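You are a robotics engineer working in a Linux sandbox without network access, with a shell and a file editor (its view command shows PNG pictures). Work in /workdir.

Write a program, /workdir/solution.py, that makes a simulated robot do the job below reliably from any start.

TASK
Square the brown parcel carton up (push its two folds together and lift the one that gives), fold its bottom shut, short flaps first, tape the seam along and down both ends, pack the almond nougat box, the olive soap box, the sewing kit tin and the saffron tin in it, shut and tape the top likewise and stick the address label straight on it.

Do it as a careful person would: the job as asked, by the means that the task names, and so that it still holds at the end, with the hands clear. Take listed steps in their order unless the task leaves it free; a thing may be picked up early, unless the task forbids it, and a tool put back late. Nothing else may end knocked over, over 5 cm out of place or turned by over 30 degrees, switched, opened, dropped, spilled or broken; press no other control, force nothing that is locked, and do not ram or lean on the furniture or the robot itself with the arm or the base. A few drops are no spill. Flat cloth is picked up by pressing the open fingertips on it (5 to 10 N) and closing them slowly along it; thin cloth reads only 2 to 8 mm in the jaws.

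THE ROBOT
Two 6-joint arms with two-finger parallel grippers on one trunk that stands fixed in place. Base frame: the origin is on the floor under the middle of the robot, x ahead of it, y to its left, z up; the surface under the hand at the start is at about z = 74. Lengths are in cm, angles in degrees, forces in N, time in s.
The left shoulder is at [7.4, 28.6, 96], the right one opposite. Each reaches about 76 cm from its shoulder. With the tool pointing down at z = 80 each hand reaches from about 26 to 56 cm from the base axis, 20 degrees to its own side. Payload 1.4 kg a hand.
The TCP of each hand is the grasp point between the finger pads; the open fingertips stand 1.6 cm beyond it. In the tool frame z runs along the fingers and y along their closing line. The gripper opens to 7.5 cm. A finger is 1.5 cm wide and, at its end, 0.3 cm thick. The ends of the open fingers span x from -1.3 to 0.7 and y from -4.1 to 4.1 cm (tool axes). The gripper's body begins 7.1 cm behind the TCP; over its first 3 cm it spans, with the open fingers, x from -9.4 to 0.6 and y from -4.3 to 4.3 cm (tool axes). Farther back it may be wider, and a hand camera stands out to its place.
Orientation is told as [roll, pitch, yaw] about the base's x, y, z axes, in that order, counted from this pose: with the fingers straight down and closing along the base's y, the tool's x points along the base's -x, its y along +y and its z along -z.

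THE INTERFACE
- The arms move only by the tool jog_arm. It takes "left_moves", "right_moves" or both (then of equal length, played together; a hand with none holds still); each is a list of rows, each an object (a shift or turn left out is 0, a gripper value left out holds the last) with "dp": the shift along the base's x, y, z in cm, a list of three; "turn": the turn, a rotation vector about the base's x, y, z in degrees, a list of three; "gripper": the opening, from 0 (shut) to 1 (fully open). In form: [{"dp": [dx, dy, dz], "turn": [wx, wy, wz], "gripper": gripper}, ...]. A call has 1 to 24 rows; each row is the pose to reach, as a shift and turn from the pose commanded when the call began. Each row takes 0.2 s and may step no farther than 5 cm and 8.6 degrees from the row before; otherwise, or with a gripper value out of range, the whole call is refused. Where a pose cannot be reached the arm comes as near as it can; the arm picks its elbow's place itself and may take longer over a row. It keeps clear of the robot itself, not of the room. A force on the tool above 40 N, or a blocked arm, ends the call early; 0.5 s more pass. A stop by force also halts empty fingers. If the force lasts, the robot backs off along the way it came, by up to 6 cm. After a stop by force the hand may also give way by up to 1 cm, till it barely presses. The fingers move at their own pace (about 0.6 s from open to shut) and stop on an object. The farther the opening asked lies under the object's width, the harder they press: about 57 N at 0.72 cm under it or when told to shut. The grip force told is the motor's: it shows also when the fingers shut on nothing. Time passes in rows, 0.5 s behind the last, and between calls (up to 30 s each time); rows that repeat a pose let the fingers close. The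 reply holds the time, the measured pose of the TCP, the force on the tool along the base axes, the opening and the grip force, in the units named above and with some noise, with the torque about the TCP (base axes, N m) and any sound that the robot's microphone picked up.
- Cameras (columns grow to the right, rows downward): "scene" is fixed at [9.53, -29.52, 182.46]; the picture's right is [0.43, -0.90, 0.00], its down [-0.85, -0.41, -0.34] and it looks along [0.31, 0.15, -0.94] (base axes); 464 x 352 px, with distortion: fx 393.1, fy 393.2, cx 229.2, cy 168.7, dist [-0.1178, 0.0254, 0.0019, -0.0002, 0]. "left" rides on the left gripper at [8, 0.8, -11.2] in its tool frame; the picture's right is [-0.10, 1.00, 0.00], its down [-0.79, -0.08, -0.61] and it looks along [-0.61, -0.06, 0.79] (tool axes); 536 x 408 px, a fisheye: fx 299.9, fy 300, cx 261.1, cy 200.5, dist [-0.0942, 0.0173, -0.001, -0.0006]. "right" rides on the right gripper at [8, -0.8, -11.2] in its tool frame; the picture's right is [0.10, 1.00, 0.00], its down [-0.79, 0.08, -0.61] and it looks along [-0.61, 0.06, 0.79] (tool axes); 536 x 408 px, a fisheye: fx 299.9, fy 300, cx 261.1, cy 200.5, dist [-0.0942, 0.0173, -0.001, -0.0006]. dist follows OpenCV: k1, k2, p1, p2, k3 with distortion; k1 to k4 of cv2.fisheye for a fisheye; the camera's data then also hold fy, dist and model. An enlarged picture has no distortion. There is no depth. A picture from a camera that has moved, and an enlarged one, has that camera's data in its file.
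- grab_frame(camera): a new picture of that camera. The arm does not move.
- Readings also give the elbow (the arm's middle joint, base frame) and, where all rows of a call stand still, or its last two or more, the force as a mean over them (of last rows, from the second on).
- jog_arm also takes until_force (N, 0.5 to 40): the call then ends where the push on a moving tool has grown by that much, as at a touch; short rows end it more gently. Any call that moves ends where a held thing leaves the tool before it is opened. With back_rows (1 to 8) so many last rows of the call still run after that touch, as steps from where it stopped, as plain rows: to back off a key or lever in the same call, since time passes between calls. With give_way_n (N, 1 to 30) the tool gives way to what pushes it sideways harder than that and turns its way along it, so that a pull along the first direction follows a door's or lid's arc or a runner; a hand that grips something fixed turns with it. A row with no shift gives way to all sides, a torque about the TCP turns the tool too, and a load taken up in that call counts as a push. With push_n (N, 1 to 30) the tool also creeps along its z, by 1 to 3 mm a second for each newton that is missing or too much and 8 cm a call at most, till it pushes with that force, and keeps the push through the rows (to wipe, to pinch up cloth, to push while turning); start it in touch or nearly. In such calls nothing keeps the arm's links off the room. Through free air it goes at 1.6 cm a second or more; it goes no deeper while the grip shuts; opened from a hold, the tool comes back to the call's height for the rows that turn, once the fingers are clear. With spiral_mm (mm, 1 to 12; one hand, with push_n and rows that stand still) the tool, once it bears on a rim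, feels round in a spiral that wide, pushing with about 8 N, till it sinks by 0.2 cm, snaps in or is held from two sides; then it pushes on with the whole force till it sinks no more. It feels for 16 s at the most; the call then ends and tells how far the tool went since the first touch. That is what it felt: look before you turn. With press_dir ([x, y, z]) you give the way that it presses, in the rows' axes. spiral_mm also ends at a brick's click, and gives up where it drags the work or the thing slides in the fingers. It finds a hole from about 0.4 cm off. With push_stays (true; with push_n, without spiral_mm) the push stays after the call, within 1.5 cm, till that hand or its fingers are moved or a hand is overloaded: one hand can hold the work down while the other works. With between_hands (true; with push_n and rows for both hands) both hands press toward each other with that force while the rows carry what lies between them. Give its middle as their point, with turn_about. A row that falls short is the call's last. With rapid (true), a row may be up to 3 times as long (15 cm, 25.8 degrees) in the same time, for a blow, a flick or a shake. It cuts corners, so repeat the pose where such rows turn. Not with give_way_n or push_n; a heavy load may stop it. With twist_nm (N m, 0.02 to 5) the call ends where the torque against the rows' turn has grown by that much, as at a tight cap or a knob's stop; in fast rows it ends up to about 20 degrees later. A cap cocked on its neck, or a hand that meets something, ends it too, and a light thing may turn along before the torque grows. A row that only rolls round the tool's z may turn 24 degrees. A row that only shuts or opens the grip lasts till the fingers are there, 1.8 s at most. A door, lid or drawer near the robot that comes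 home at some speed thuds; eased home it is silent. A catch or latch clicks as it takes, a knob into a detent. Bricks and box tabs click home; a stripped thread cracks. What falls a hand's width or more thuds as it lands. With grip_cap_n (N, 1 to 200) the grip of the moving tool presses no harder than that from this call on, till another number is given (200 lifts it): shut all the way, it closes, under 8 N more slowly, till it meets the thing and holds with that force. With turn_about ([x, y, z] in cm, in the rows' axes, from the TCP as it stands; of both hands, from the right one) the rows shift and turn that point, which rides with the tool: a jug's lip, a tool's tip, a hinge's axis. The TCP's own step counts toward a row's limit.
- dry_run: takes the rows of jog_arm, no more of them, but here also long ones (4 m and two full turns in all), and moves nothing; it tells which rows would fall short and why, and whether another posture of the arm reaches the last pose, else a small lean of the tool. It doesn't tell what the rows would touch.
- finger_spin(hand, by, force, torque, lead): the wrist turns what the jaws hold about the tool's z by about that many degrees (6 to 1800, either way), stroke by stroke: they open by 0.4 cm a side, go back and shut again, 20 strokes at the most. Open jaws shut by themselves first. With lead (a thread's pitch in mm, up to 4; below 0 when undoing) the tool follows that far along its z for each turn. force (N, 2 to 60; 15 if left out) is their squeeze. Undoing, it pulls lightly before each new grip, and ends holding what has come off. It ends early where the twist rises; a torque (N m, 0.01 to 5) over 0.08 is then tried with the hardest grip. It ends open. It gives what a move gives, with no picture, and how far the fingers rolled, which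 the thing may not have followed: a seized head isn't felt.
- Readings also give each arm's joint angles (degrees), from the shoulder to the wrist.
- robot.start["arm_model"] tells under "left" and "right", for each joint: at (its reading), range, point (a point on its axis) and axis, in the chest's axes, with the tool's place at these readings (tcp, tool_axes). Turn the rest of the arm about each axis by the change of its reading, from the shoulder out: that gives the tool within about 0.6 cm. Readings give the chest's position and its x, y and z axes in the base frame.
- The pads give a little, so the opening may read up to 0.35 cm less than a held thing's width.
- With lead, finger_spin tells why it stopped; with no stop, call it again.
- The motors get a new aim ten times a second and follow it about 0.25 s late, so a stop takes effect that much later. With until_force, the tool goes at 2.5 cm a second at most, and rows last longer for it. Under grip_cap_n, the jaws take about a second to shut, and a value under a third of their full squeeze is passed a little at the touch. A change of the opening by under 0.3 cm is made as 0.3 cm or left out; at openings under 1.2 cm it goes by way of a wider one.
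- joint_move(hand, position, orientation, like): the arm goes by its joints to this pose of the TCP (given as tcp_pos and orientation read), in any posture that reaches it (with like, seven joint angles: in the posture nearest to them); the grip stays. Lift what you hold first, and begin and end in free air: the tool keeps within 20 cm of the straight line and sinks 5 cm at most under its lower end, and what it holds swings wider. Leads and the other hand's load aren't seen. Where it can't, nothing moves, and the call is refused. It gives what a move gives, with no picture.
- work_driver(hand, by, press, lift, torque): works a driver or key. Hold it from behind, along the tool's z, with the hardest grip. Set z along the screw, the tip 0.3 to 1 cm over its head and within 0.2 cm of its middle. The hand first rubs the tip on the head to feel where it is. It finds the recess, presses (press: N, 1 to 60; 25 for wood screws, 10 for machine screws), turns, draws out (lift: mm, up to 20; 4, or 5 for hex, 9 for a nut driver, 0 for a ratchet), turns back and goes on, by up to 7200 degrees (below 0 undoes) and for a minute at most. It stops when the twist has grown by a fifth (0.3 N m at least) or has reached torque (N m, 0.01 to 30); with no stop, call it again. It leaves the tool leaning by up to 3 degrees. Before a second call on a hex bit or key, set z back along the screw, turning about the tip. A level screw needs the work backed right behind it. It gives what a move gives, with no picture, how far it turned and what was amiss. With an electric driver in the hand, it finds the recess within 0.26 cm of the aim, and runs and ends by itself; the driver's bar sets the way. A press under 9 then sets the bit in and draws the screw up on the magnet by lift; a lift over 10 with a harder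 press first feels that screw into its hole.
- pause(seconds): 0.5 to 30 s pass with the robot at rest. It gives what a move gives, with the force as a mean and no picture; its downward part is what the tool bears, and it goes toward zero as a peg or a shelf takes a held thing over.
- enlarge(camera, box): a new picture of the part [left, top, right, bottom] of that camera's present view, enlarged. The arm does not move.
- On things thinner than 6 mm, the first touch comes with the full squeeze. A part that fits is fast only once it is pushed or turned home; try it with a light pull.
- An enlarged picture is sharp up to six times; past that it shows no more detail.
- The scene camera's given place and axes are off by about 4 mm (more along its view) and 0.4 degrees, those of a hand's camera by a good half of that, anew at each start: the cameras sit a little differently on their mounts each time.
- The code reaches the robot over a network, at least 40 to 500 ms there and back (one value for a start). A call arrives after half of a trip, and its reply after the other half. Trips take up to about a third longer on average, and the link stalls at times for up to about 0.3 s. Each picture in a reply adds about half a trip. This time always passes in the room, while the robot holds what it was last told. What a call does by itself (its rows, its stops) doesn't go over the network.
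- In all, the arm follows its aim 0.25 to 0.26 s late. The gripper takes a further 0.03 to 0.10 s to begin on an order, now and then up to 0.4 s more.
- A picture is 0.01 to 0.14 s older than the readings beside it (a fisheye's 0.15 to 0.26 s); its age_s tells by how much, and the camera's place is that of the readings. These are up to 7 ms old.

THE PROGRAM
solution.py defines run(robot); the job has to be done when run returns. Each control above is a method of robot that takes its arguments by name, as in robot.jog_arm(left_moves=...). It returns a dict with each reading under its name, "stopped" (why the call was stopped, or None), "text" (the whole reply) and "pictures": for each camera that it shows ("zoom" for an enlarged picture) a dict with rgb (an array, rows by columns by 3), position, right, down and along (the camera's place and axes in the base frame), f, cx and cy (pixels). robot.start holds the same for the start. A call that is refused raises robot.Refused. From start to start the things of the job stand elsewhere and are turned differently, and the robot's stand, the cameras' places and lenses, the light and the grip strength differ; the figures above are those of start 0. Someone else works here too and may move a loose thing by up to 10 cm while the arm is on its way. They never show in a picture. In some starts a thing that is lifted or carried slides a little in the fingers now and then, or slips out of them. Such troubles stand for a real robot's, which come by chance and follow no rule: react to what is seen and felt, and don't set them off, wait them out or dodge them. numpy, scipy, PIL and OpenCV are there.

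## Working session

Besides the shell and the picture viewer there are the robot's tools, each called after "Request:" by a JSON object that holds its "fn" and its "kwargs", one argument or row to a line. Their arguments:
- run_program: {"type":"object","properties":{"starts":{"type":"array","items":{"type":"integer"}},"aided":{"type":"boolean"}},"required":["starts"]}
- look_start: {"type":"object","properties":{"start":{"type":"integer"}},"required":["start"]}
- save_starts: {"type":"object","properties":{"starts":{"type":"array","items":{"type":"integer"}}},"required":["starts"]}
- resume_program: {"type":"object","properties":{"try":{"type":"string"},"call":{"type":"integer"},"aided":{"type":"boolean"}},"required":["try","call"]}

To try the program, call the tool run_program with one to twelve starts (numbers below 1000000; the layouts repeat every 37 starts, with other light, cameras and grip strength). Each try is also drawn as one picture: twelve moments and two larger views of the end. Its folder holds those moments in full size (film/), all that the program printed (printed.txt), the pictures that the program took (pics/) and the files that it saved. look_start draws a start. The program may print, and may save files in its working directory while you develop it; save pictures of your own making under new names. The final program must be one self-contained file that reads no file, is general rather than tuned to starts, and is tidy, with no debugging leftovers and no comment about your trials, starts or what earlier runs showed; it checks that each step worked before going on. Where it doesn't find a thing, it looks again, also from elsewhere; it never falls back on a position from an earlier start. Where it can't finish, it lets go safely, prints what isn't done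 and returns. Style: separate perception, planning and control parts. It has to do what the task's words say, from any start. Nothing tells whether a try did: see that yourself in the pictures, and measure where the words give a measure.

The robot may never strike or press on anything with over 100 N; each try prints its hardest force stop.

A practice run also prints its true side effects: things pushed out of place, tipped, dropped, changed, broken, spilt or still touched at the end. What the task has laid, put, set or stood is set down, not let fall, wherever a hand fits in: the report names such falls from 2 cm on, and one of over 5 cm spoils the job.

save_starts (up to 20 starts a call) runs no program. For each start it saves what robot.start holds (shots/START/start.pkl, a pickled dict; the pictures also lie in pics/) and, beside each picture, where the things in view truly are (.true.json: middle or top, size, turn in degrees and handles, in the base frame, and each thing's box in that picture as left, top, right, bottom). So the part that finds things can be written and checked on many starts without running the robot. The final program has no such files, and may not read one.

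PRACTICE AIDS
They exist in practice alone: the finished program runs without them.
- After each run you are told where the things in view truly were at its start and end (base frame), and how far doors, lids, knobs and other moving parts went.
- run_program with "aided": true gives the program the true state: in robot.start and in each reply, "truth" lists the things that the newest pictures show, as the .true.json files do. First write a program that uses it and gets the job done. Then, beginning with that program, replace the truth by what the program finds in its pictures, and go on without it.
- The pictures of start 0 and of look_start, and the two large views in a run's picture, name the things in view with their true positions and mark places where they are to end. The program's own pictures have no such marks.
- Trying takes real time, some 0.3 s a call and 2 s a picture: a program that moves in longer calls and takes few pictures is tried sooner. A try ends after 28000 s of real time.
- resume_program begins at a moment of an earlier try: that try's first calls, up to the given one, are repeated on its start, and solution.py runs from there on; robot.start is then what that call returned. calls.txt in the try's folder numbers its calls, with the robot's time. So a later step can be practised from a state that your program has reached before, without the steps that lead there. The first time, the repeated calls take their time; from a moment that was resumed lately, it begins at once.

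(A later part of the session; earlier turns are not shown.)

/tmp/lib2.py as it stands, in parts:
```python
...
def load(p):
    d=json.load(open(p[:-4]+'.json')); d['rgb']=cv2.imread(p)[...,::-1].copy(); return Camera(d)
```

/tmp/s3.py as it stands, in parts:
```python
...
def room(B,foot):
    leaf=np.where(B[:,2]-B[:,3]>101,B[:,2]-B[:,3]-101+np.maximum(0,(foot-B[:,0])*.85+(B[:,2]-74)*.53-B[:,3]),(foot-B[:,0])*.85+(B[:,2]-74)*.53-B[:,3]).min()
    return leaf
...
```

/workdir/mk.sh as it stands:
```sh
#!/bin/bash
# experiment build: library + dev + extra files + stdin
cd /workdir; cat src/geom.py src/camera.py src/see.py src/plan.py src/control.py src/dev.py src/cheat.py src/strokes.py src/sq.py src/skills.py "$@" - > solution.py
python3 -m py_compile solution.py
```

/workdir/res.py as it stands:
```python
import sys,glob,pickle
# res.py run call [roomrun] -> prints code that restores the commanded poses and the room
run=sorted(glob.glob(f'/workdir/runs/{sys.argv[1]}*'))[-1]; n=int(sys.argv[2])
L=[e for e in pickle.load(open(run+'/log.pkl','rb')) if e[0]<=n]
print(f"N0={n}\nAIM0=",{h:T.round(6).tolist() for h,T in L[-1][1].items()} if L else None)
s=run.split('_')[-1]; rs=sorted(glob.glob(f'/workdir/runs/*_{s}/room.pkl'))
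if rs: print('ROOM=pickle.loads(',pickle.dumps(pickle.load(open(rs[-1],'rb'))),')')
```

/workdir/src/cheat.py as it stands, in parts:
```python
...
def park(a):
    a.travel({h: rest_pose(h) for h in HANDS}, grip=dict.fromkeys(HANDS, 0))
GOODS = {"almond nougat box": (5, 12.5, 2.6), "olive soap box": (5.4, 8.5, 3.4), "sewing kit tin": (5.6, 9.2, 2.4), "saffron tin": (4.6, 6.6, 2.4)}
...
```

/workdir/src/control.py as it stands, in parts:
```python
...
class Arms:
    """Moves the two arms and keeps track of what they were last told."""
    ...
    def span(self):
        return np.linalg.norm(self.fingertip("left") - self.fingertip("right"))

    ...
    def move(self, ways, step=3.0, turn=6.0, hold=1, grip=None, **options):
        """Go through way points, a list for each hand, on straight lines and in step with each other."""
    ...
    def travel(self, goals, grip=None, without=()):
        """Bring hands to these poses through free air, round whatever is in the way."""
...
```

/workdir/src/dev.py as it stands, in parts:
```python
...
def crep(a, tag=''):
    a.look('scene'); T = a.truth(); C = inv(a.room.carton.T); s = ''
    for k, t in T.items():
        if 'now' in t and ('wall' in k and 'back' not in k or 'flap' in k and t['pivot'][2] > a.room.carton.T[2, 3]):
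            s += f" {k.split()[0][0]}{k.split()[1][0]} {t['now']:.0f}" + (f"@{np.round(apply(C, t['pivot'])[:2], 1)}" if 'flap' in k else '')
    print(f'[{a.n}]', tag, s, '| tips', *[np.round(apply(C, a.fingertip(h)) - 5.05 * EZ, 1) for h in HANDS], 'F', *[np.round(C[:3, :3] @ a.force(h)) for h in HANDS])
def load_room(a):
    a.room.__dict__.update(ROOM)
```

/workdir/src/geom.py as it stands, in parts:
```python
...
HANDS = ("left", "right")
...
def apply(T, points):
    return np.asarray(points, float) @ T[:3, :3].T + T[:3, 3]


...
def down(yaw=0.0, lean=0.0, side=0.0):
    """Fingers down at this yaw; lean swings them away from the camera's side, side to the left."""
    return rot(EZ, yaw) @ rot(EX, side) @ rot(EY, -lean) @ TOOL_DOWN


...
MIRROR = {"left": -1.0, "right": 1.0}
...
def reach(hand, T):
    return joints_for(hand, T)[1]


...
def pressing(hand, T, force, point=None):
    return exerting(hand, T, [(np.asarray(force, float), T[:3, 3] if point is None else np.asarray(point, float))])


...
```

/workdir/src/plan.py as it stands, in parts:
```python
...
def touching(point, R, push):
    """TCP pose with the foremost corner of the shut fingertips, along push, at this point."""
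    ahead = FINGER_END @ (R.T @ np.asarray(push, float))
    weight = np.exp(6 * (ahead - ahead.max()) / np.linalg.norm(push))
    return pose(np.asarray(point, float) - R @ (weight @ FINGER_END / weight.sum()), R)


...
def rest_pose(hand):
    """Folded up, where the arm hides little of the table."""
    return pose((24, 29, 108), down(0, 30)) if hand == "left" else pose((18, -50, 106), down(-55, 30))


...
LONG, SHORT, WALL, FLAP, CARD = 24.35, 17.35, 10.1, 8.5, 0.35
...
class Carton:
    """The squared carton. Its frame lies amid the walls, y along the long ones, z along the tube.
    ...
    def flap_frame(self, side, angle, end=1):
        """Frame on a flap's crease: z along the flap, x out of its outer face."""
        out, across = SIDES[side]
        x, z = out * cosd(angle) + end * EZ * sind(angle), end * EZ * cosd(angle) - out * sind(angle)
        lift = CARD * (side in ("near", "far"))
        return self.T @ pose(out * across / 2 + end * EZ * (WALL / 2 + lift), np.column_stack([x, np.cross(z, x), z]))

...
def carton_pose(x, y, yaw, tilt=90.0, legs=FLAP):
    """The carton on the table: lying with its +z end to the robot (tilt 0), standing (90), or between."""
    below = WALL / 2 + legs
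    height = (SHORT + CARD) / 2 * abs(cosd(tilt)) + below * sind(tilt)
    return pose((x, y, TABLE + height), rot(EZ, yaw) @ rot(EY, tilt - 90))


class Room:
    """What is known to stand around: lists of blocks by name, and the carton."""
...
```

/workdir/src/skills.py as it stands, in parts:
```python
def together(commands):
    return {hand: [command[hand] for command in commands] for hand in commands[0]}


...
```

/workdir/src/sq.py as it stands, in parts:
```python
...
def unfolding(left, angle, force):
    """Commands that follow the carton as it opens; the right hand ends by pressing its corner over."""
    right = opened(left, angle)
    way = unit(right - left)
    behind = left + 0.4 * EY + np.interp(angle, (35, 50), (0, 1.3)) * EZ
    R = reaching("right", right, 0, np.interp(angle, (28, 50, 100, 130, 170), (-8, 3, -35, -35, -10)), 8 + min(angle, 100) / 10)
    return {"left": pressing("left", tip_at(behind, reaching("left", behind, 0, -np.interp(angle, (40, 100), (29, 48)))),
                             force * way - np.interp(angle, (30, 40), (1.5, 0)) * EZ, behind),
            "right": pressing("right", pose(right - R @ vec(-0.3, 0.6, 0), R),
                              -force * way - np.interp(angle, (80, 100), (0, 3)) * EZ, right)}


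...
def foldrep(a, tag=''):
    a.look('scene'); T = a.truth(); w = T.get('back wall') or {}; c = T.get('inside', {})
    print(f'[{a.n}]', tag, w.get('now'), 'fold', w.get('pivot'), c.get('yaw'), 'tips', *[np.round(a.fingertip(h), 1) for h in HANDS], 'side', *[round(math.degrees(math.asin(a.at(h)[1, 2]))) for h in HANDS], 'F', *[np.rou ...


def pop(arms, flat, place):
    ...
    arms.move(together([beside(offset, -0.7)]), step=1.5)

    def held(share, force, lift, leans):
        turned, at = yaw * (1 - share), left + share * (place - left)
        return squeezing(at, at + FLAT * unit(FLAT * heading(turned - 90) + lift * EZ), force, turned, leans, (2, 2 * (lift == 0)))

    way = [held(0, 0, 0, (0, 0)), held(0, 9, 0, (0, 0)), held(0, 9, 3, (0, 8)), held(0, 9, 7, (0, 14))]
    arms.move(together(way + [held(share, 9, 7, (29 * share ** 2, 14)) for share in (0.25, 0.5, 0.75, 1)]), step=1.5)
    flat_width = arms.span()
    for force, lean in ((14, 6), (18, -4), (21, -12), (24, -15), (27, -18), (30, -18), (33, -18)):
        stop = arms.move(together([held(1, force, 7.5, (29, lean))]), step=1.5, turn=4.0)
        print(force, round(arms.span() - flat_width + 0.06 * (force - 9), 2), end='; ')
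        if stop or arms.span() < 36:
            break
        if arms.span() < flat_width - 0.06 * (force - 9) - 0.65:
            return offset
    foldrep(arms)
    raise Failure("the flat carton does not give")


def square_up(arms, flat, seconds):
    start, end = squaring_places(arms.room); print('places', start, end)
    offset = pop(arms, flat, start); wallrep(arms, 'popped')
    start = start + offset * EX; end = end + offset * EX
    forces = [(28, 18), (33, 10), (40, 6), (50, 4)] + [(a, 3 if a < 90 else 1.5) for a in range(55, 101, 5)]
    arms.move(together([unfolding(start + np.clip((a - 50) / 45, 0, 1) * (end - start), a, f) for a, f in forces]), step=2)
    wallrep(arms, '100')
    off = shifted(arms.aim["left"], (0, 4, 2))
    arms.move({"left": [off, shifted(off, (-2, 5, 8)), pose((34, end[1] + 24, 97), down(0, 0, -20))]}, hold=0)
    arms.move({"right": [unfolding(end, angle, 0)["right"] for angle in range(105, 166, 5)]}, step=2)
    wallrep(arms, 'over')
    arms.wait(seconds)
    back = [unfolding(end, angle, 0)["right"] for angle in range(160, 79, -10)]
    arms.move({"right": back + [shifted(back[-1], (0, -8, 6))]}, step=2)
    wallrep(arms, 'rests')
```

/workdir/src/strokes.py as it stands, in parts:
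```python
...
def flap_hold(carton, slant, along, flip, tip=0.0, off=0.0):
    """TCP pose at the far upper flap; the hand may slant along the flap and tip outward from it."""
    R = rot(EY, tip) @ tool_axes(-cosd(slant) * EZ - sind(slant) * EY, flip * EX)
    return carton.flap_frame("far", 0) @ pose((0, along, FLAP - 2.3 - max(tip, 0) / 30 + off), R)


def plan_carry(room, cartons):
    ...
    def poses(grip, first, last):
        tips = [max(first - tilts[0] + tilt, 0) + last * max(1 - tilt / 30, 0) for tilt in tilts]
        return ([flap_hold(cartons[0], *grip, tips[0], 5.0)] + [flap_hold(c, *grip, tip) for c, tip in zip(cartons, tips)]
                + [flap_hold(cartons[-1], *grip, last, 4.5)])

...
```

Request:
{"fn": "run_program", "kwargs": {
  "starts": [7,16,31,17],
  "aided": true
}}

```text
start 7: the program ran to its end; ended at 98 s after 30 calls; force stops 0; side effects: none; picture: runs/098_start7/film.png
truly, at the start (base frame, cm): brown parcel carton middle [46.0, 4.5, 74.2], turned -90.0 degrees; almond nougat box middle [60.4, -43.7, 75.3], turned -1.0 degrees; brown parcel carton inside top [41.5, 4.5, 82.8], turned -90.0 degrees; olive soap box middle [39.0, -31.2, 75.7], turned -88.0 degrees; sewing kit tin middle [51.2, -30.5, 75.2], turned -71.0 degrees; saffron tin middle [36.4, -46.7, 75.2], turned -98.0 degrees; address label middle [50.5, 42.5, 81.5], turned -90.0 degrees; drawer front panel middle [38.3, -70.0, 77.6], turned -90.0 degrees; softener insert middle [42.5, -53.6, 75.9], turned -87.0 degrees; label feeder middle [53.1, 42.5, 77.7], turned -90.0 degrees; liquid detergent gate middle [55.0, -54.0, 76.8], turned -85.0 degrees; red tape gun middle [49.4, 26.5, 76.9], turned 0.0 degrees; soap drawer body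 middle [54.6, -70.0, 76.4], turned -90.0 degrees; bleach insert middle [41.5, -85.9, 75.9], turned -94.0 degrees; brown parcel carton left bottom flap middle [37.0, 8.0, 74.9], turned to 0.0 degrees (shut 90.0, open 0.0); brown parcel carton left wall middle [46.0, 8.0, 74.9], turned to 2.0 degrees (shut 90.0, open 0.0)
truly, at the end (base frame, cm): brown parcel carton middle [32.3, 3.1, 87.6], turned -106.0 degrees; almond nougat box middle [60.4, -43.7, 75.3], turned -1.0 degrees; brown parcel carton inside top [40.6, 0.7, 92.1], turned -106.0 degrees; olive soap box middle [39.0, -31.2, 75.7], turned -88.0 degrees; sewing kit tin middle [51.2, -30.5, 75.2], turned -71.0 degrees; saffron tin middle [36.4, -46.7, 75.2], turned -98.0 degrees; address label middle [50.5, 42.5, 81.5], turned -90.0 degrees; brown parcel carton left bottom flap middle [44.0, 12.3, 96.6], turned to -0.0 degrees (shut 90.0, open 0.0); brown parcel carton front bottom flap middle [32.3, 3.1, 97.0], turned to 0.1 degrees (shut 90.0, open 0.0); brown parcel carton left wall middle [44.0, 12.3, 87.6], turned to 89.4 degrees (shut 90.0, open 0.0); brown parcel carton left top flap middle [44.0, 12.2, 78.7], turned to 1.3 degrees (shut 90.0, open 0.0); softener insert middle [42.5, -53.6, 75.9], turned -87.0 degrees; drawer front panel middle [38.3, -70.0, 77.6], turned -90.0 degrees; brown parcel carton back bottom flap middle [48.9, -1.9, 97.0], turned to 0.6 degrees (shut 90.0, open 0.0); red tape gun middle [49.4, 26.6, 76.9], turned 0.0 degrees; brown parcel carton right bottom flap middle [37.3, -11.1, 96.6], turned to -0.0 degrees (shut 90.0, open 0.0)
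truly, parts that move: brown parcel carton left bottom flap turns from 90 (shut) to 0 (open) degrees: 0 at the start, 0 to 0 on the way, -0 at the end; brown parcel carton left wall turns from 90 (shut) to 0 (open) degrees: 2 at the start, 2 to 135 on the way, 89.4 at the end; brown parcel carton front bottom flap turns from 90 (shut) to 0 (open) degrees: 0 at the start, 0 to 0.2 on the way, 0.1 at the end; brown parcel carton right wall turns from 90 (shut) to 0 (open) degrees: 2 at the start, 2 to 135 on the way, 89.4 at the end; brown parcel carton right bottom flap turns from 90 (shut) to 0 (open) degrees: -0 at the start, -0 to -0 on the way, -0 at the end; brown parcel carton back wall turns from 90 (shut) to 0 (open) degrees: 178 at the start, 45 to 178 on the way, 90.6 at the end; brown parcel carton left top flap turns from 90 (shut) to 0 (open) degrees: 0 at the start, 0 to 1.3 on the way, 1.3 at the end; brown parcel carton back bottom flap turns from 90 (shut) to 0 (open) degrees: 0 at the start, -2.5 to 0.6 on the way, 0.6 at the end
bounds [26.5 53.6 72.1 18.2] flat [46. -4.] 0.0 gun [49.4 26.5]
places [41. 11. 74.] [41. 10. 74.]
14 0.01; 18 -0.96; [8] popped 27.0 [37.3, -0.7, 82.9] -92.0
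[10] 100 95.4 [36.9, -1.3, 83.2] -90.0
[13] over 135.0 [37.3, 5.0, 82.8] -91.0
[16] rests 93.5 [37.1, 5.1, 82.8] -92.0
spot 40.0 0.0
carry right ((-40, -3, -1), 12, 0) 1.9864650227085439
  route lacks right 1.2 4
  route lacks right 1.2 4
[28] stands  bb 1@[9.1 0.5] rb -0@[  0.3 -11.4] fb 0@[-8.2  1. ] lb -0@[ 0.7 12.9] rw 89 lw 89 | tips [-21.9  24.1  14.2] [ 8.7 -1.6  9.9] F [0. 1. 1.] [-7. -7. -5.]
standing [40.6, 0.7, 92.1] -106.0 [('left ', [44.0, 12.3], 0), ('front', [32.3, 3.1], 0), ('back ', [48.9, -1.9], 1), ('right', [37.3, -11.1], 0)] 89.4

start 16: the program ran to its end; ended at 108 s after 32 calls; force stops 1, the hardest at 40 N; side effects: none; picture: runs/098_start16/film.png
truly, at the start (base frame, cm): almond nougat box middle [37.7, -38.0, 75.3], turned -85.0 degrees; brown parcel carton inside top [38.5, 6.8, 82.8], turned -109.0 degrees; olive soap box middle [28.8, -24.1, 75.7], turned -113.0 degrees; sewing kit tin middle [58.4, -11.9, 75.2], turned -151.0 degrees; saffron tin middle [57.2, -32.3, 75.2], turned -121.0 degrees; address label middle [46.3, 48.6, 81.5], turned -115.0 degrees; brown parcel carton back wall middle [37.1, -10.8, 75.2], turned to 178.0 degrees (shut 90.0, open 0.0); brown parcel carton back top flap middle [46.0, -13.8, 75.2], turned to 0.0 degrees (shut 90.0, open 0.0); brown parcel carton back bottom flap middle [28.3, -7.7, 75.2], turned to 0.0 degrees (shut 90.0, open 0.0); brown parcel carton left bottom flap middle [35.3, 11.6, 74.9], turned to 0.0 degrees (shut 90.0, open 0.0); brown parcel carton front bottom flap middle [33.8, 8.4, 74.2], turned to 0.0 degrees (shut 90.0, open 0.0); brown parcel carton left wall middle [43.8, 8.6, 74.9], turned to 2.0 degrees (shut 90.0, open 0.0); brown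 parcel carton front top flap middle [51.6, 2.2, 74.2], turned to 0.0 degrees (shut 90.0, open 0.0); brown parcel carton left top flap middle [52.3, 5.7, 74.9], turned to 0.0 degrees (shut 90.0, open 0.0); red tape gun middle [45.6, 31.1, 76.9], turned -2.0 degrees; softener insert middle [37.5, -48.6, 75.9], turned -87.0 degrees
truly, at the end (base frame, cm): brown parcel carton middle [29.7, 4.1, 87.6], turned -106.0 degrees; almond nougat box middle [37.7, -38.0, 75.3], turned -85.0 degrees; brown parcel carton inside top [38.1, 1.7, 92.1], turned -106.0 degrees; olive soap box middle [28.8, -24.1, 75.7], turned -113.0 degrees; sewing kit tin middle [58.4, -11.9, 75.2], turned -151.0 degrees; saffron tin middle [57.2, -32.3, 75.2], turned -121.0 degrees; address label middle [46.3, 48.6, 81.5], turned -115.0 degrees; brown parcel carton left bottom flap middle [41.2, 12.5, 96.6], turned to -0.8 degrees (shut 90.0, open 0.0); brown parcel carton front bottom flap middle [29.8, 4.0, 97.0], turned to 0.9 degrees (shut 90.0, open 0.0); brown parcel carton left wall middle [41.2, 12.4, 87.6], turned to 83.5 degrees (shut 90.0, open 0.0); drawer front panel middle [33.3, -65.0, 77.6], turned -90.0 degrees; softener insert middle [37.5, -48.6, 75.9], turned -87.0 degrees; brown parcel carton left top flap middle [41.2, 12.4, 78.7], turned to 0.1 degrees (shut 90.0, open 0.0); brown parcel carton front top flap middle [29.8, 4.0, 78.3], turned to 1.3 degrees (shut 90.0, open 0.0); red tape gun middle [45.6, 31.1, 76.9], turned -2.0 degrees; brown parcel carton back bottom flap middle [45.9, -2.6, 97.0], turned to -1.1 degrees (shut 90.0, open 0.0)
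truly, parts that move: brown parcel carton back wall turns from 90 (shut) to 0 (open) degrees: 178 at the start, 48.8 to 178 on the way, 96.5 at the end; brown parcel carton back top flap turns from 90 (shut) to 0 (open) degrees: 0 at the start, -0.1 to 0 on the way, 0 at the end; brown parcel carton back bottom flap turns from 90 (shut) to 0 (open) degrees: 0 at the start, -5.2 to 0 on the way, -1.1 at the end; brown parcel carton left bottom flap turns from 90 (shut) to 0 (open) degrees: 0 at the start, -0.8 to 0 on the way, -0.8 at the end; brown parcel carton front bottom flap turns from 90 (shut) to 0 (open) degrees: 0 at the start, 0 to 1.2 on the way, 0.9 at the end; brown parcel carton left wall turns from 90 (shut) to 0 (open) degrees: 2 at the start, 2 to 131.2 on the way, 83.5 at the end; brown parcel carton front top flap turns from 90 (shut) to 0 (open) degrees: 0 at the start, 0 to 1.3 on the way, 1.3 at the end; brown parcel carton left top flap turns from 90 (shut) to 0 (open) degrees: 0 at the start, -0.1 to 0.1 on the way, 0.1 at the end
bounds [21.4 56.9 65.8 22.4] flat [39.99 -2.7 ] -19.0 gun [45.6 31.1]
places [38. 16. 74.] [38. 11. 74.]
14 0.05; 18 0.05; 21 0.16; 24 -0.77; [10] popped 27.9 [33.7, 3.7, 83.1] -90.0
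[12] 100 90.2 [33.8, 0.2, 83.1] -89.0
  STOP 14 stopped in row 14 (right hand): the force on the tool passed its limit at 40 N (the readings are from after th
[15] over 131.2 [34.1, 7.3, 82.8] -85.0
[18] rests 85.0 [33.9, 7.7, 82.8] -85.0
spot 38.0 0.0
carry right ((-40, -3, -1), 12, 0) 1.4023089111453313
[30] stands  bb -1@[ 8.2 -0.5] rb -0@[ -0.8 -11.5] fb 1@[-9.1  1.8] lb -1@[-0.1 12.8] rw 84 lw 84 | tips [-20.1  24.4  13.9] [ 8.6 -1.4 10. ] F [ 0. -0.  1.] [-4. -2. -2.]
standing [38.1, 1.7, 92.1] -106.0 [('left ', [41.2, 12.4], -1), ('front', [29.7, 4.1], 1), ('back ', [45.8, -2.6], -1)] 83.5

start 31: the program ran to its end; ended at 34 s after 14 calls; force stops 0; side effects: parcel is still touched; parcel back is still touched; parcel left is still touched; picture: runs/098_start31/film.png
truly, at the start (base frame, cm): almond nougat box middle [37.5, -51.5, 75.3], turned 94.0 degrees; brown parcel carton inside top [49.9, -6.8, 82.8], turned -104.0 degrees; olive soap box middle [42.0, -40.9, 75.7], turned -154.0 degrees; sewing kit tin middle [53.0, -41.0, 75.2], turned -92.0 degrees; saffron tin middle [63.6, -48.2, 75.2], turned -65.0 degrees; address label middle [41.2, 34.2, 81.5], turned -112.0 degrees; brown parcel carton left bottom flap middle [46.3, -2.3, 74.9], turned to 0.0 degrees (shut 90.0, open 0.0); brown parcel carton front bottom flap middle [45.1, -5.6, 74.2], turned to 0.0 degrees (shut 90.0, open 0.0); brown parcel carton back bottom flap middle [41.0, -22.1, 75.2], turned to 0.0 degrees (shut 90.0, open 0.0); brown parcel carton left wall middle [55.0, -4.4, 74.9], turned to 2.0 degrees (shut 90.0, open 0.0); red tape gun middle [52.3, 16.0, 76.9], turned 6.0 degrees; brown parcel carton right bottom flap middle [40.5,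 -25.6, 74.5], turned to -0.0 degrees (shut 90.0, open 0.0); softener insert middle [42.5, -63.6, 75.9], turned -87.0 degrees; label feeder middle [43.6, 33.2, 77.7], turned -112.0 degrees; brown parcel carton back wall middle [50.1, -24.3, 75.2], turned to 178.0 degrees (shut 90.0, open 0.0); drawer front panel middle [38.3, -80.0, 77.6], turned -90.0 degrees
truly, at the end (base frame, cm): almond nougat box middle [37.5, -51.5, 75.3], turned 94.0 degrees; brown parcel carton inside top [36.4, -12.4, 83.2], turned -86.0 degrees; olive soap box middle [42.0, -40.9, 75.7], turned -154.0 degrees; sewing kit tin middle [53.0, -41.0, 75.2], turned -92.0 degrees; saffron tin middle [63.6, -48.2, 75.2], turned -65.0 degrees; address label middle [41.2, 34.2, 81.5], turned -112.0 degrees; brown parcel carton left wall middle [40.6, -6.8, 80.0], turned to 35.5 degrees (shut 90.0, open 0.0); brown parcel carton back wall middle [41.8, -25.9, 84.4], turned to 144.5 degrees (shut 90.0, open 0.0); brown parcel carton left bottom flap middle [31.6, -7.4, 80.0], turned to -0.0 degrees (shut 90.0, open 0.0); brown parcel carton right bottom flap middle [33.1, -31.5, 78.9], turned to -0.1 degrees (shut 90.0, open 0.0); brown parcel carton left top flap middle [49.5, -6.3, 80.0], turned to -0.0 degrees (shut 90.0, open 0.0); brown parcel carton back bottom flap middle [32.4, -26.5, 84.4], turned to -0.0 degrees (shut 90.0, open 0.0); brown parcel carton back top flap middle [51.1, -25.4, 84.4], turned to -0.0 degrees (shut 90.0, open 0.0); brown parcel carton front bottom flap middle [31.5, -12.4, 74.6], turned to 1.0 degrees (shut 90.0, open 0.0); brown parcel carton front top flap middle [50.2, -11.2, 74.6], turned to 0.4 degrees (shut 90.0, open 0.0); red tape gun middle [52.3, 16.0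, 76.9], turned 6.0 degrees
truly, parts that move: brown parcel carton left bottom flap turns from 90 (shut) to 0 (open) degrees: 0 at the start, 0 to 0 on the way, -0 at the end; brown parcel carton front bottom flap turns from 90 (shut) to 0 (open) degrees: 0 at the start, 0 to 1 on the way, 1 at the end; brown parcel carton back bottom flap turns from 90 (shut) to 0 (open) degrees: 0 at the start, 0 to 0 on the way, -0 at the end; brown parcel carton left wall turns from 90 (shut) to 0 (open) degrees: 2 at the start, 2 to 35.5 on the way, 35.5 at the end; brown parcel carton right bottom flap turns from 90 (shut) to 0 (open) degrees: -0 at the start, -0.1 to -0 on the way, -0.1 at the end; brown parcel carton back wall turns from 90 (shut) to 0 (open) degrees: 178 at the start, 144.5 to 178 on the way, 144.5 at the end; brown parcel carton left top flap turns from 90 (shut) to 0 (open) degrees: 0 at the start, 0 to 0 on the way, -0 at the end; brown parcel carton front top flap turns from 90 (shut) to 0 (open) degrees: 0 at the start, 0 to 0.4 on the way, 0.4 at the end
bounds [26.5 43.1 72.4 -0.1] flat [ 52.21 -16.14] -14.0 gun [52.3 16. ]
places [41.  1. 74.] [41.  2. 74.]
14 0.17; 18 0.46; 21 0.83; 24 -0.32; 27 -0.31; 30 -0.39; 33 -0.54; [14]  144.5 fold [42.5, -37.9, 83.8] -86.0 tips [40.3 -0.6 75.1] [ 42.5 -37.7  82.6] side -34 -12 F [-3. 30. -0.] [ -1. -28.  15.]
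the flat carton does not give

start 17: the program ran to its end; ended at 111 s after 34 calls; force stops 0; side effects: parcel back bottom is still touched; parcel back top is still touched; picture: runs/098_start17/film.png
truly, at the start (base frame, cm): almond nougat box middle [45.5, -45.2, 75.3], turned -98.0 degrees; brown parcel carton inside top [43.3, -5.7, 82.8], turned -79.0 degrees; olive soap box middle [61.1, -38.1, 75.7], turned -139.0 degrees; sewing kit tin middle [69.4, -49.5, 75.2], turned 84.0 degrees; saffron tin middle [69.7, -25.8, 75.2], turned -154.0 degrees; address label middle [61.8, 37.8, 81.5], turned -107.0 degrees; brown parcel carton left bottom flap middle [38.2, -3.1, 74.9], turned to 0.0 degrees (shut 90.0, open 0.0); brown parcel carton front bottom flap middle [38.5, -6.6, 74.2], turned to 0.0 degrees (shut 90.0, open 0.0); brown parcel carton left wall middle [47.0, -1.4, 74.9], turned to 2.0 degrees (shut 90.0, open 0.0); brown parcel carton left top flap middle [55.9, 0.3, 74.9], turned to 0.0 degrees (shut 90.0, open 0.0); brown parcel carton back bottom flap middle [41.7, -23.3, 75.2], turned to 0.0 degrees (shut 90.0, open 0.0); brown parcel carton front top flap middle [56.9, -3.1, 74.2], turned to 0.0 degrees (shut 90.0, open 0.0); brown parcel carton back wall middle [50.9, -21.5, 75.2], turned to 178.0 degrees (shut 90.0, open 0.0); softener insert middle [52.5, -58.6, 75.9], turned -87.0 degrees; red tape gun middle [59.8, 18.6, 76.9], turned -2.0 degrees; drawer front panel middle [48.3, -75.0, 77.6], turned -90.0 degrees
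truly, at the end (base frame, cm): brown parcel carton middle [37.6, -42.8, 92.3], turned 121.0 degrees; almond nougat box middle [45.5, -45.2, 75.3], turned -99.0 degrees; brown parcel carton inside top [30.1, -48.1, 95.5], turned 121.0 degrees; olive soap box middle [61.1, -38.1, 75.7], turned -139.0 degrees; sewing kit tin middle [69.4, -49.5, 75.2], turned 84.0 degrees; saffron tin middle [69.7, -25.8, 75.2], turned -154.0 degrees; address label middle [61.8, 37.8, 81.5], turned -107.0 degrees; brown parcel carton back bottom flap middle [21.9, -51.8, 99.6], turned to 2.7 degrees (shut 90.0, open 0.0); brown parcel carton right bottom flap middle [23.3, -38.0, 102.2], turned to -0.1 degrees (shut 90.0, open 0.0); brown parcel carton back wall middle [21.9, -49.9, 90.4], turned to 96.0 degrees (shut 90.0, open 0.0); brown parcel carton right wall middle [23.5, -36.1, 93.4], turned to 84.0 degrees (shut 90.0, open 0.0); brown parcel carton front bottom flap middle [37.4, -44.8, 101.4], turned to 0.3 degrees (shut 90.0, open 0.0); brown parcel carton left bottom flap middle [35.8, -58.5, 98.0], turned to -0.0 degrees (shut 90.0, open 0.0); brown parcel carton left wall middle [36.0, -56.6, 89.2], turned to 84.0 degrees (shut 90.0, open 0.0); brown parcel carton back top flap middle [22.2, -47.9, 81.2], turned to 1.3 degrees (shut 90.0, open 0.0); brown parcel carton right top flap middle [23.7, -34.2, 84.6], turned to -0.0 degrees (shut 90.0, open 0.0)
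truly, parts that move: brown parcel carton left bottom flap turns from 90 (shut) to 0 (open) degrees: 0 at the start, 0 to 0 on the way, -0 at the end; brown parcel carton front bottom flap turns from 90 (shut) to 0 (open) degrees: 0 at the start, 0 to 0.3 on the way, 0.3 at the end; brown parcel carton left wall turns from 90 (shut) to 0 (open) degrees: 2 at the start, 2 to 135 on the way, 84 at the end; brown parcel carton left top flap turns from 90 (shut) to 0 (open) degrees: 0 at the start, -0.1 to 1.3 on the way, 1.3 at the end; brown parcel carton back bottom flap turns from 90 (shut) to 0 (open) degrees: 0 at the start, -3 to 2.7 on the way, 2.7 at the end; brown parcel carton front top flap turns from 90 (shut) to 0 (open) degrees: 0 at the start, 0 to 2.3 on the way, 1.8 at the end; brown parcel carton back wall turns from 90 (shut) to 0 (open) degrees: 178 at the start, 45 to 178 on the way, 96 at the end; brown parcel carton back top flap turns from 90 (shut) to 0 (open) degrees: 0 at the start, -0.5 to 1.3 on the way, 1.3 at the end
bounds [35.8 47.  80.2 10.7] flat [ 49.34 -13.19] 11.0 gun [59.8 18.6]
places [42.  4. 74.] [42.  8. 74.]
14 -0.13; 18 -0.25; 21 -0.23; 24 -1.14; [10] popped 26.7 [38.2, -7.3, 83.0] -93.0
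[12] 100 96.4 [37.7, -4.6, 83.6] -89.0
[15] over 135.0 [38.0, -0.1, 82.8] -90.0
[18] rests 93.5 [38.0, 0.9, 82.8] -92.0
spot 49.0 -6.0
carry right ((-40, -3, -1), 12, -12) 1.4601750870014136
[30] stands  bb 2@[10.2  0.5] rb -0@[  0.6 -10.9] fb 0@[-7.   1.9] rw 89 lb -0@[ 2.5 13.4] lw 89 | tips [-32.2  27.7  14.2] [ 8.9 -1.8  9.8] F [1. 1. 1.] [-7. -3. -6.]
standing [30.1, -48.1, 95.5] 121.0 [('back ', [21.8, -51.0], 3), ('right', [23.4, -37.1], 0), ('front', [37.5, -43.9], 0), ('left ', [35.9, -57.6], 0), ('right', [23.6, -35.1], 0)] 84.0
```

```bash
cd /workdir && python3 - <<'E'
p='src/sq.py'; s=open(p).read()
s=s.replace("    flat_width = arms.span()\n","    widest = arms.span() + 0.06 * 9\n")
a=s.index("        print(force, round(arms.span()"); b=s.index("    foldrep(arms)\n    raise")
s=s[:a]+'''        width = arms.span() + 0.06 * force
        print(force, round(width - widest, 2), end='; ')
        if stop or arms.span() < 36:
            break
        if width < widest - 0.6:
            return offset
        widest = max(widest, width)
'''+s[b:]
s=s.replace("for angle in range(105, 166, 5)]}, step=2)","for angle in range(105, 151, 5)]}, step=2)").replace("for angle in range(160, 79, -10)]","for angle in range(140, 79, -10)]")
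s=s.replace("(28, 50, 100, 130, 170), (-8, 3, -35, -35, -10)","(28, 50, 100, 150), (-8, 3, -35, -35)")
open(p,'w').write(s)
p='src/strokes.py'; s=open(p).read()
s=s.replace("flap_hold(cartons[-1], *grip, last, 4.5)","flap_hold(cartons[-1], *grip, last, 6.0)")
open(p,'w').write(s)
p='src/cheat.py'; s=open(p).read()
s=s.replace("a.travel({h: rest_pose(h) for h in HANDS}, grip=dict.fromkeys(HANDS, 0))","a.travel({h: rest_pose(h) for h in HANDS})")
open(p,'w').write(s)
E
cat > /tmp/pl2.py <<'E'
import pickle,json,glob,sys
for f in ('geom','camera','see','plan','control','dev','cheat','strokes','sq','skills'): exec(open(f'/workdir/src/{f}.py').read())
def room_of(s):
    r=Room(); r.__dict__.update(pickle.load(open(sorted(glob.glob(f'/workdir/runs/*_start{s}/room.pkl'))[-1],'rb'))); return r
E
python3 - <<'E'
exec(open('/tmp/pl2.py').read())
for X,Y in ((40,0),(36,10),(49,-6),(38,-10)):
  for yaw in (0,-15):
    c=Carton(carton_pose(X,Y,yaw)); out=[]
    for h in HANDS:
        best=[]
        for dy in (0,-15,15,-30,30):
          for sd in (0,-12,12,-24,24):
            m=99
            for th,lean in ((-40,50),(0,50),(50,35),(90,20),(160,20)):
                f=c.flap_frame(h,th); R=down(yaw+90*MIRROR[h]+dy,lean,sd)
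                m=min(m,reach(h,touching(apply(f,(0,0,6)),R,-f[:3,0])))
            best.append((min(m,8)-abs(dy)/5-abs(sd)/5,round(m),dy,sd))
        out.append(max(best)[1:])
    print(X,Y,yaw,out)
E
```

```text
40 0 0 [(22, 0, 0), (22, 0, 0)]
40 0 -15 [(10, 0, 12), (32, 0, 0)]
36 10 0 [(19, 15, 0), (25, 0, 0)]
36 10 -15 [(22, 30, 0), (30, 0, 0)]
49 -6 0 [(16, 0, 12), (19, 0, -12)]
49 -6 -15 [(20, 0, 24), (21, 0, 0)]
38 -10 0 [(22, 0, 0), (20, -15, 0)]
38 -10 -15 [(12, 0, 0), (19, 0, 0)]
```

```bash
cd /workdir && cat > /tmp/h.py <<'E'
def creasing(carton, hand, side, angle, R, share=1.0, lever=6.0, extra=1.5):
    frame = carton.flap_frame(side, angle)
    point = apply(frame, (CARD / 2, 0, lever))
    torque = np.interp(angle, (-5, 12, 90, 150), (0, 36, 42, 46))
    force = -share * torque / lever * frame[:3, 0] - share * extra * np.interp(angle, (-5, 10, 60, 90), (0, 1, 1, 0)) * frame[:3, 2]
    return pressing(hand, touching(point, R, -frame[:3, 0]), force, point)
def shortfold(a, skew, leans=(50,35,20)):
    c=a.room.carton
    def both(t, share=1.0):
        return {h: creasing(c,h,h,t,down(c.yaw+90*MIRROR[h]+skew[h][0],np.interp(t,(0,50,90),leans),skew[h][1]),share) for h in HANDS}
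    a.travel(both(-40,0),grip=dict.fromkeys(HANDS,0))
    for ts in ((-20,0,6,12),(20,30),(40,50),(60,70,80,90),(105,120,135),(150,160)):
        a.move(together([both(t) for t in ts]),step=1.2,turn=4,hold=2); crep(a,ts[-1])
    a.move(together([both(t,0) for t in range(150,19,-26)]),step=2.5,hold=1); crep(a,'off')
E
python3 res.py 098_start7 30 > /tmp/r.py; ./mk.sh /tmp/r.py /tmp/h.py <<'E'
def run(robot):
    a=Arms(robot,Room()); load_room(a)
    a.room.carton=Carton(carton_pose(40.6,0.7,-16))
    shortfold(a,{'left':(0,12),'right':(0,0)})
E
```

```text
(no output)
```

Request:
{"fn": "resume_program", "kwargs": {
  "try": "098_start7",
  "call": 30,
  "aided": true
}}

```text
start 7: the program ran to its end; ended at 123 s after 16 calls; force stops 1, the hardest at 40 N; side effects: parcel right bottom is still touched; picture: runs/099_start7/film.png
truly, at the start (base frame, cm): brown parcel carton middle [46.0, 4.5, 74.2], turned -90.0 degrees; almond nougat box middle [60.4, -43.7, 75.3], turned -1.0 degrees; brown parcel carton inside top [41.5, 4.5, 82.8], turned -90.0 degrees; olive soap box middle [39.0, -31.2, 75.7], turned -88.0 degrees; sewing kit tin middle [51.2, -30.5, 75.2], turned -71.0 degrees; saffron tin middle [36.4, -46.7, 75.2], turned -98.0 degrees; address label middle [50.5, 42.5, 81.5], turned -90.0 degrees; drawer front panel middle [38.3, -70.0, 77.6], turned -90.0 degrees; softener insert middle [42.5, -53.6, 75.9], turned -87.0 degrees; label feeder middle [53.1, 42.5, 77.7], turned -90.0 degrees; liquid detergent gate middle [55.0, -54.0, 76.8], turned -85.0 degrees; red tape gun middle [49.4, 26.5, 76.9], turned 0.0 degrees; soap drawer body middle [54.6, -70.0, 76.4], turned -90.0 degrees; bleach insert middle [41.5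, -85.9, 75.9], turned -94.0 degrees; brown parcel carton left bottom flap middle [37.0, 8.0, 74.9], turned to 0.0 degrees (shut 90.0, open 0.0); brown parcel carton left wall middle [46.0, 8.0, 74.9], turned to 2.0 degrees (shut 90.0, open 0.0)
truly, at the end (base frame, cm): brown parcel carton middle [34.3, 2.4, 87.6], turned -95.0 degrees; almond nougat box middle [60.4, -43.7, 75.3], turned -1.0 degrees; brown parcel carton inside top [43.0, 1.7, 92.1], turned -95.0 degrees; olive soap box middle [39.0, -31.2, 75.7], turned -88.0 degrees; sewing kit tin middle [51.2, -30.5, 75.2], turned -71.0 degrees; saffron tin middle [36.4, -46.7, 75.2], turned -98.0 degrees; address label middle [50.5, 42.5, 81.5], turned -90.0 degrees; brown parcel carton left bottom flap middle [43.3, 10.8, 96.3], turned to 21.0 degrees (shut 90.0, open 0.0); brown parcel carton right bottom flap middle [42.1, -10.5, 96.4], turned to 20.8 degrees (shut 90.0, open 0.0); brown parcel carton left wall middle [43.7, 12.3, 87.6], turned to 79.4 degrees (shut 90.0, open 0.0); brown parcel carton right wall middle [41.7, -12.0, 87.6], turned to 79.4 degrees (shut 90.0, open 0.0); brown parcel carton front bottom flap middle [34.2, 2.4, 97.0], turned to -1.8 degrees (shut 90.0, open 0.0); brown parcel carton back bottom flap middle [51.2, -2.1, 97.0], turned to -1.7 degrees (shut 90.0, open 0.0); brown parcel carton back wall middle [51.1, -2.1, 87.6], turned to 100.6 degrees (shut 90.0, open 0.0); brown parcel carton right top flap middle [41.7, -12.0, 78.6], turned to 0.0 degrees (shut 90.0, open 0.0); brown parcel carton left top flap middle [43.7, 12.2, 78.6], turned to 1.2 degrees (shut 90.0, open 0.0)
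truly, parts that move: brown parcel carton left bottom flap turns from 90 (shut) to 0 (open) degrees: 0 at the start, 0 to 41.5 on the way, 21 at the end; brown parcel carton left wall turns from 90 (shut) to 0 (open) degrees: 2 at the start, 2 to 135 on the way, 79.4 at the end; brown parcel carton front bottom flap turns from 90 (shut) to 0 (open) degrees: 0 at the start, -1.8 to 0.2 on the way, -1.8 at the end; brown parcel carton right wall turns from 90 (shut) to 0 (open) degrees: 2 at the start, 2 to 135 on the way, 79.4 at the end; brown parcel carton right bottom flap turns from 90 (shut) to 0 (open) degrees: -0 at the start, -0 to 40 on the way, 20.8 at the end; brown parcel carton back wall turns from 90 (shut) to 0 (open) degrees: 178 at the start, 45 to 178 on the way, 100.6 at the end; brown parcel carton left top flap turns from 90 (shut) to 0 (open) degrees: 0 at the start, 0 to 1.3 on the way, 1.2 at the end; brown parcel carton back bottom flap turns from 90 (shut) to 0 (open) degrees: 0 at the start, -2.5 to 0.6 on the way, -1.7 at the end
[34] 12  rb 9@[ -0.  -12.3] lb 10@[ 0.1 12.1] rw 89 lw 89 fb 0@[-8.6 -0.1] bb 1@[ 8.7 -0.2] | tips [-0.3 11.4  4.6] [ -0.3 -11.7   4.7] F [-1.  4.  0.] [-1. -4.  1.]
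[36] 30  lb 13@[ 0.1 12.1] rb 11@[ -0.  -12.3] rw 89 lw 89 fb 0@[-8.6 -0.1] bb 1@[ 8.7 -0.2] | tips [-0.  11.3  3.3] [ -0.8 -11.8   2.7] F [3. 7. 2.] [-2. -7.  0.]
[38] 50  lb 15@[ 0.1 12.1] rb 18@[ -0.  -12.3] lw 89 rw 89 fb 0@[-8.6 -0.1] bb 1@[ 8.7 -0.2] | tips [-0.2 11.5  1.7] [ -1.1 -11.7   1.6] F [1. 9. 2.] [  1. -10.   4.]
[40] 90  lb 37@[ 0.1 12.1] rb 40@[  0.1 -12.3] rw 89 lw 89 fb 0@[-8.6 -0.1] bb 1@[ 8.7 -0.2] | tips [-0.2 11.   1. ] [ -1.2 -11.8   0.1] F [-2. 11. 10.] [ -1. -11.  10.]
  STOP 41 stopped in row 7 (right hand): the force on the tool passed its limit at 40 N (the readings are from after the
[42] 135  rb 40@[  1.3 -12.3] lb 42@[ 1.7 12. ] lw 90 rw 90 fb 0@[-7.1 -0. ] bb 1@[10.3 -0.3] | tips [ 2.  12.4  0.3] [  0.2 -12.7  -0.2] F [-1.  2.  2.] [-2. -3.  2.]
[44] 160  rb 36@[  3.5 -12.4] lb 41@[ 4. 12.] lw 90 rw 90 fb 0@[-5.  -0.1] bb 1@[12.4 -0.3] | tips [ 3.8 12.2 -0.6] [  2.  -12.6  -1.5] F [-0.  1. 15.] [ 1. -4. 25.]
[46] off  lb 21@[-0.2 12. ] rb 21@[  4.6 -11.9] lw 79 rw 79 fb -2@[-6.5 -0.1] bb -2@[10.9  0.2] | tips [-0.2 10.5  4.8] [ -0.2 -10.6   4.3] F [-2. -0. -1.] [2. 0. 1.]
```

```bash
cd /workdir && sed -i 's/lever=6.0, extra=1.5/lever=7.2, extra=-0.3/' /tmp/h.py && ./mk.sh /tmp/r.py /tmp/h.py <<'E'
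def run(robot):
    a=Arms(robot,Room()); load_room(a)
    a.room.carton=Carton(carton_pose(40.6,0.7,-16))
    shortfold(a,{'left':(0,12),'right':(0,0)})
E
```

```text
(no output)
```

Request:
{"fn": "resume_program", "kwargs": {
  "try": "098_start7",
  "call": 30,
  "aided": true
}}

```text
start 7: the program ran to its end; ended at 121 s after 16 calls; force stops 0; side effects: parcel left bottom is still touched; parcel right bottom is still touched; picture: runs/100_start7/film.png
truly, at the start (base frame, cm): brown parcel carton middle [46.0, 4.5, 74.2], turned -90.0 degrees; almond nougat box middle [60.4, -43.7, 75.3], turned -1.0 degrees; brown parcel carton inside top [41.5, 4.5, 82.8], turned -90.0 degrees; olive soap box middle [39.0, -31.2, 75.7], turned -88.0 degrees; sewing kit tin middle [51.2, -30.5, 75.2], turned -71.0 degrees; saffron tin middle [36.4, -46.7, 75.2], turned -98.0 degrees; address label middle [50.5, 42.5, 81.5], turned -90.0 degrees; drawer front panel middle [38.3, -70.0, 77.6], turned -90.0 degrees; softener insert middle [42.5, -53.6, 75.9], turned -87.0 degrees; label feeder middle [53.1, 42.5, 77.7], turned -90.0 degrees; liquid detergent gate middle [55.0, -54.0, 76.8], turned -85.0 degrees; red tape gun middle [49.4, 26.5, 76.9], turned 0.0 degrees; soap drawer body middle [54.6, -70.0, 76.4], turned -90.0 degrees; bleach insert middle [41.5, -85.9, 75.9], turned -94.0 degrees; brown parcel carton left bottom flap middle [37.0, 8.0, 74.9], turned to 0.0 degrees (shut 90.0, open 0.0); brown parcel carton left wall middle [46.0, 8.0, 74.9], turned to 2.0 degrees (shut 90.0, open 0.0)
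truly, at the end (base frame, cm): brown parcel carton middle [32.5, 3.2, 87.6], turned -106.0 degrees; almond nougat box middle [60.4, -43.7, 75.3], turned -1.0 degrees; olive soap box middle [39.0, -31.2, 75.7], turned -88.0 degrees; sewing kit tin middle [51.2, -30.5, 75.2], turned -71.0 degrees; saffron tin middle [36.4, -46.7, 75.2], turned -98.0 degrees; address label middle [50.5, 42.5, 81.5], turned -90.0 degrees; brown parcel carton left bottom flap middle [43.2, 9.0, 89.7], turned to 126.9 degrees (shut 90.0, open 0.0); brown parcel carton right bottom flap middle [38.5, -7.7, 89.9], turned to 124.7 degrees (shut 90.0, open 0.0); brown parcel carton left wall middle [44.2, 12.3, 87.6], turned to 88.8 degrees (shut 90.0, open 0.0); brown parcel carton right wall middle [37.5, -11.1, 87.6], turned to 88.8 degrees (shut 90.0, open 0.0); brown parcel carton back wall middle [49.1, -1.9, 87.6], turned to 91.2 degrees (shut 90.0, open 0.0); brown parcel carton front bottom flap middle [32.5, 3.2, 97.0], turned to 0.1 degrees (shut 90.0, open 0.0); brown parcel carton back bottom flap middle [49.1, -1.9, 97.0], turned to 0.6 degrees (shut 90.0, open 0.0); brown parcel carton left top flap middle [44.2, 12.2, 78.7], turned to 1.3 degrees (shut 90.0, open 0.0); brown parcel carton right top flap middle [37.4, -11.1, 78.7], turned to -0.0 degrees (shut 90.0, open 0.0); brown parcel carton front top flap middle [32.5, 3.2, 78.3], turned to -0.2 degrees (shut 90.0, open 0.0)
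truly, parts that move: brown parcel carton left bottom flap turns from 90 (shut) to 0 (open) degrees: 0 at the start, 0 to 158.4 on the way, 126.9 at the end; brown parcel carton left wall turns from 90 (shut) to 0 (open) degrees: 2 at the start, 2 to 89.4 on the way, 88.8 at the end; brown parcel carton front bottom flap turns from 90 (shut) to 0 (open) degrees: 0.1 at the start, 0.1 to 0.1 on the way, 0.1 at the end; brown parcel carton left top flap turns from 90 (shut) to 0 (open) degrees: 1.3 at the start, 1.3 to 1.3 on the way, 1.3 at the end; brown parcel carton front top flap turns from 90 (shut) to 0 (open) degrees: 1.2 at the start, -0.2 to 2 on the way, -0.2 at the end; brown parcel carton back bottom flap turns from 90 (shut) to 0 (open) degrees: 0.6 at the start, 0.6 to 0.6 on the way, 0.6 at the end; brown parcel carton right bottom flap turns from 90 (shut) to 0 (open) degrees: -0 at the start, -0 to 163.4 on the way, 124.7 at the end; brown parcel carton right wall turns from 90 (shut) to 0 (open) degrees: 89.4 at the start, 88.8 to 89.4 on the way, 88.8 at the end
[34] 12  rb 12@[  0.1 -12.3] lb 12@[ 0.1 12.1] rw 89 lw 89 bb 1@[ 8.7 -0.2] fb 0@[-8.6  0. ] | tips [ 0.1 10.8  6.6] [  0.2 -11.    6.7] F [2. 4. 2.] [-1. -4.  1.]
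[36] 30  rb 27@[  0.1 -12.3] lb 27@[ 0.1 12.1] rw 89 lw 89 bb 1@[ 8.7 -0.2] fb 0@[-8.6  0. ] | tips [0.2 9.2 5.6] [-0.  -9.6  5.5] F [3. 4. 3.] [-2. -6.  1.]
[38] 50  rb 50@[ -0.  -12.3] lb 50@[ 0.1 12.1] rw 89 lw 89 bb 1@[ 8.7 -0.2] fb 0@[-8.6  0. ] | tips [0.2 7.1 4.2] [-0.1 -7.6  4. ] F [2. 3. 3.] [ 0. -6.  2.]
  SHORT 39 left  row 7 (row 7: the arm would meet the other arm; short by 0.5 cm and 2.0 degrees)
[40] 90  rb 85@[ -0.1 -12.3] lb 81@[-0.  12.1] rw 89 lw 89 bb 1@[ 8.6 -0.1] fb 0@[-8.7 -0. ] | tips [0.1 5.5 1.3] [-0.2 -6.1  0.7] F [4. 4. 5.] [ 1. -2.  6.]
  STOP 41 stopped in row 2 (left hand): the arm was blocked (hand on the other arm); the commanded pose is now the measu
[42] 135  rb 82@[  0.1 -12.3] lb 78@[ 0.2 12.1] rw 89 lw 89 bb 1@[ 8.8 -0.2] fb 0@[-8.5 -0. ] | tips [0.3 5.7 1.6] [ 0.1 -6.2  1. ] F [-1.  1.  1.] [ 0. -0.  3.]
[44] 160  rb 163@[  0.2 -12.2] lb 158@[ 0.3 12.1] rw 89 lw 89 fb 0@[-8.5  0.2] | tips [-0.5  8.7 -6.2] [-0.9 -9.2 -6.5] F [ 1. -8.  5.] [0. 7. 6.]
  SHORT 45 right row 6 (row 6: the arm would meet the other arm; short by 0.7 cm and 0.0 degrees)
[46] off  lb 127@[ 0.3 12.1] rb 125@[  0.2 -12.2] lw 89 rw 89 fb 0@[-8.5  0.2] bb 1@[ 8.9 -0.2] | tips [-0.1  6.1 -2.8] [-0.1 -6.2 -2.9] F [-3.  5. -2.] [-1. -7.  1.]
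```

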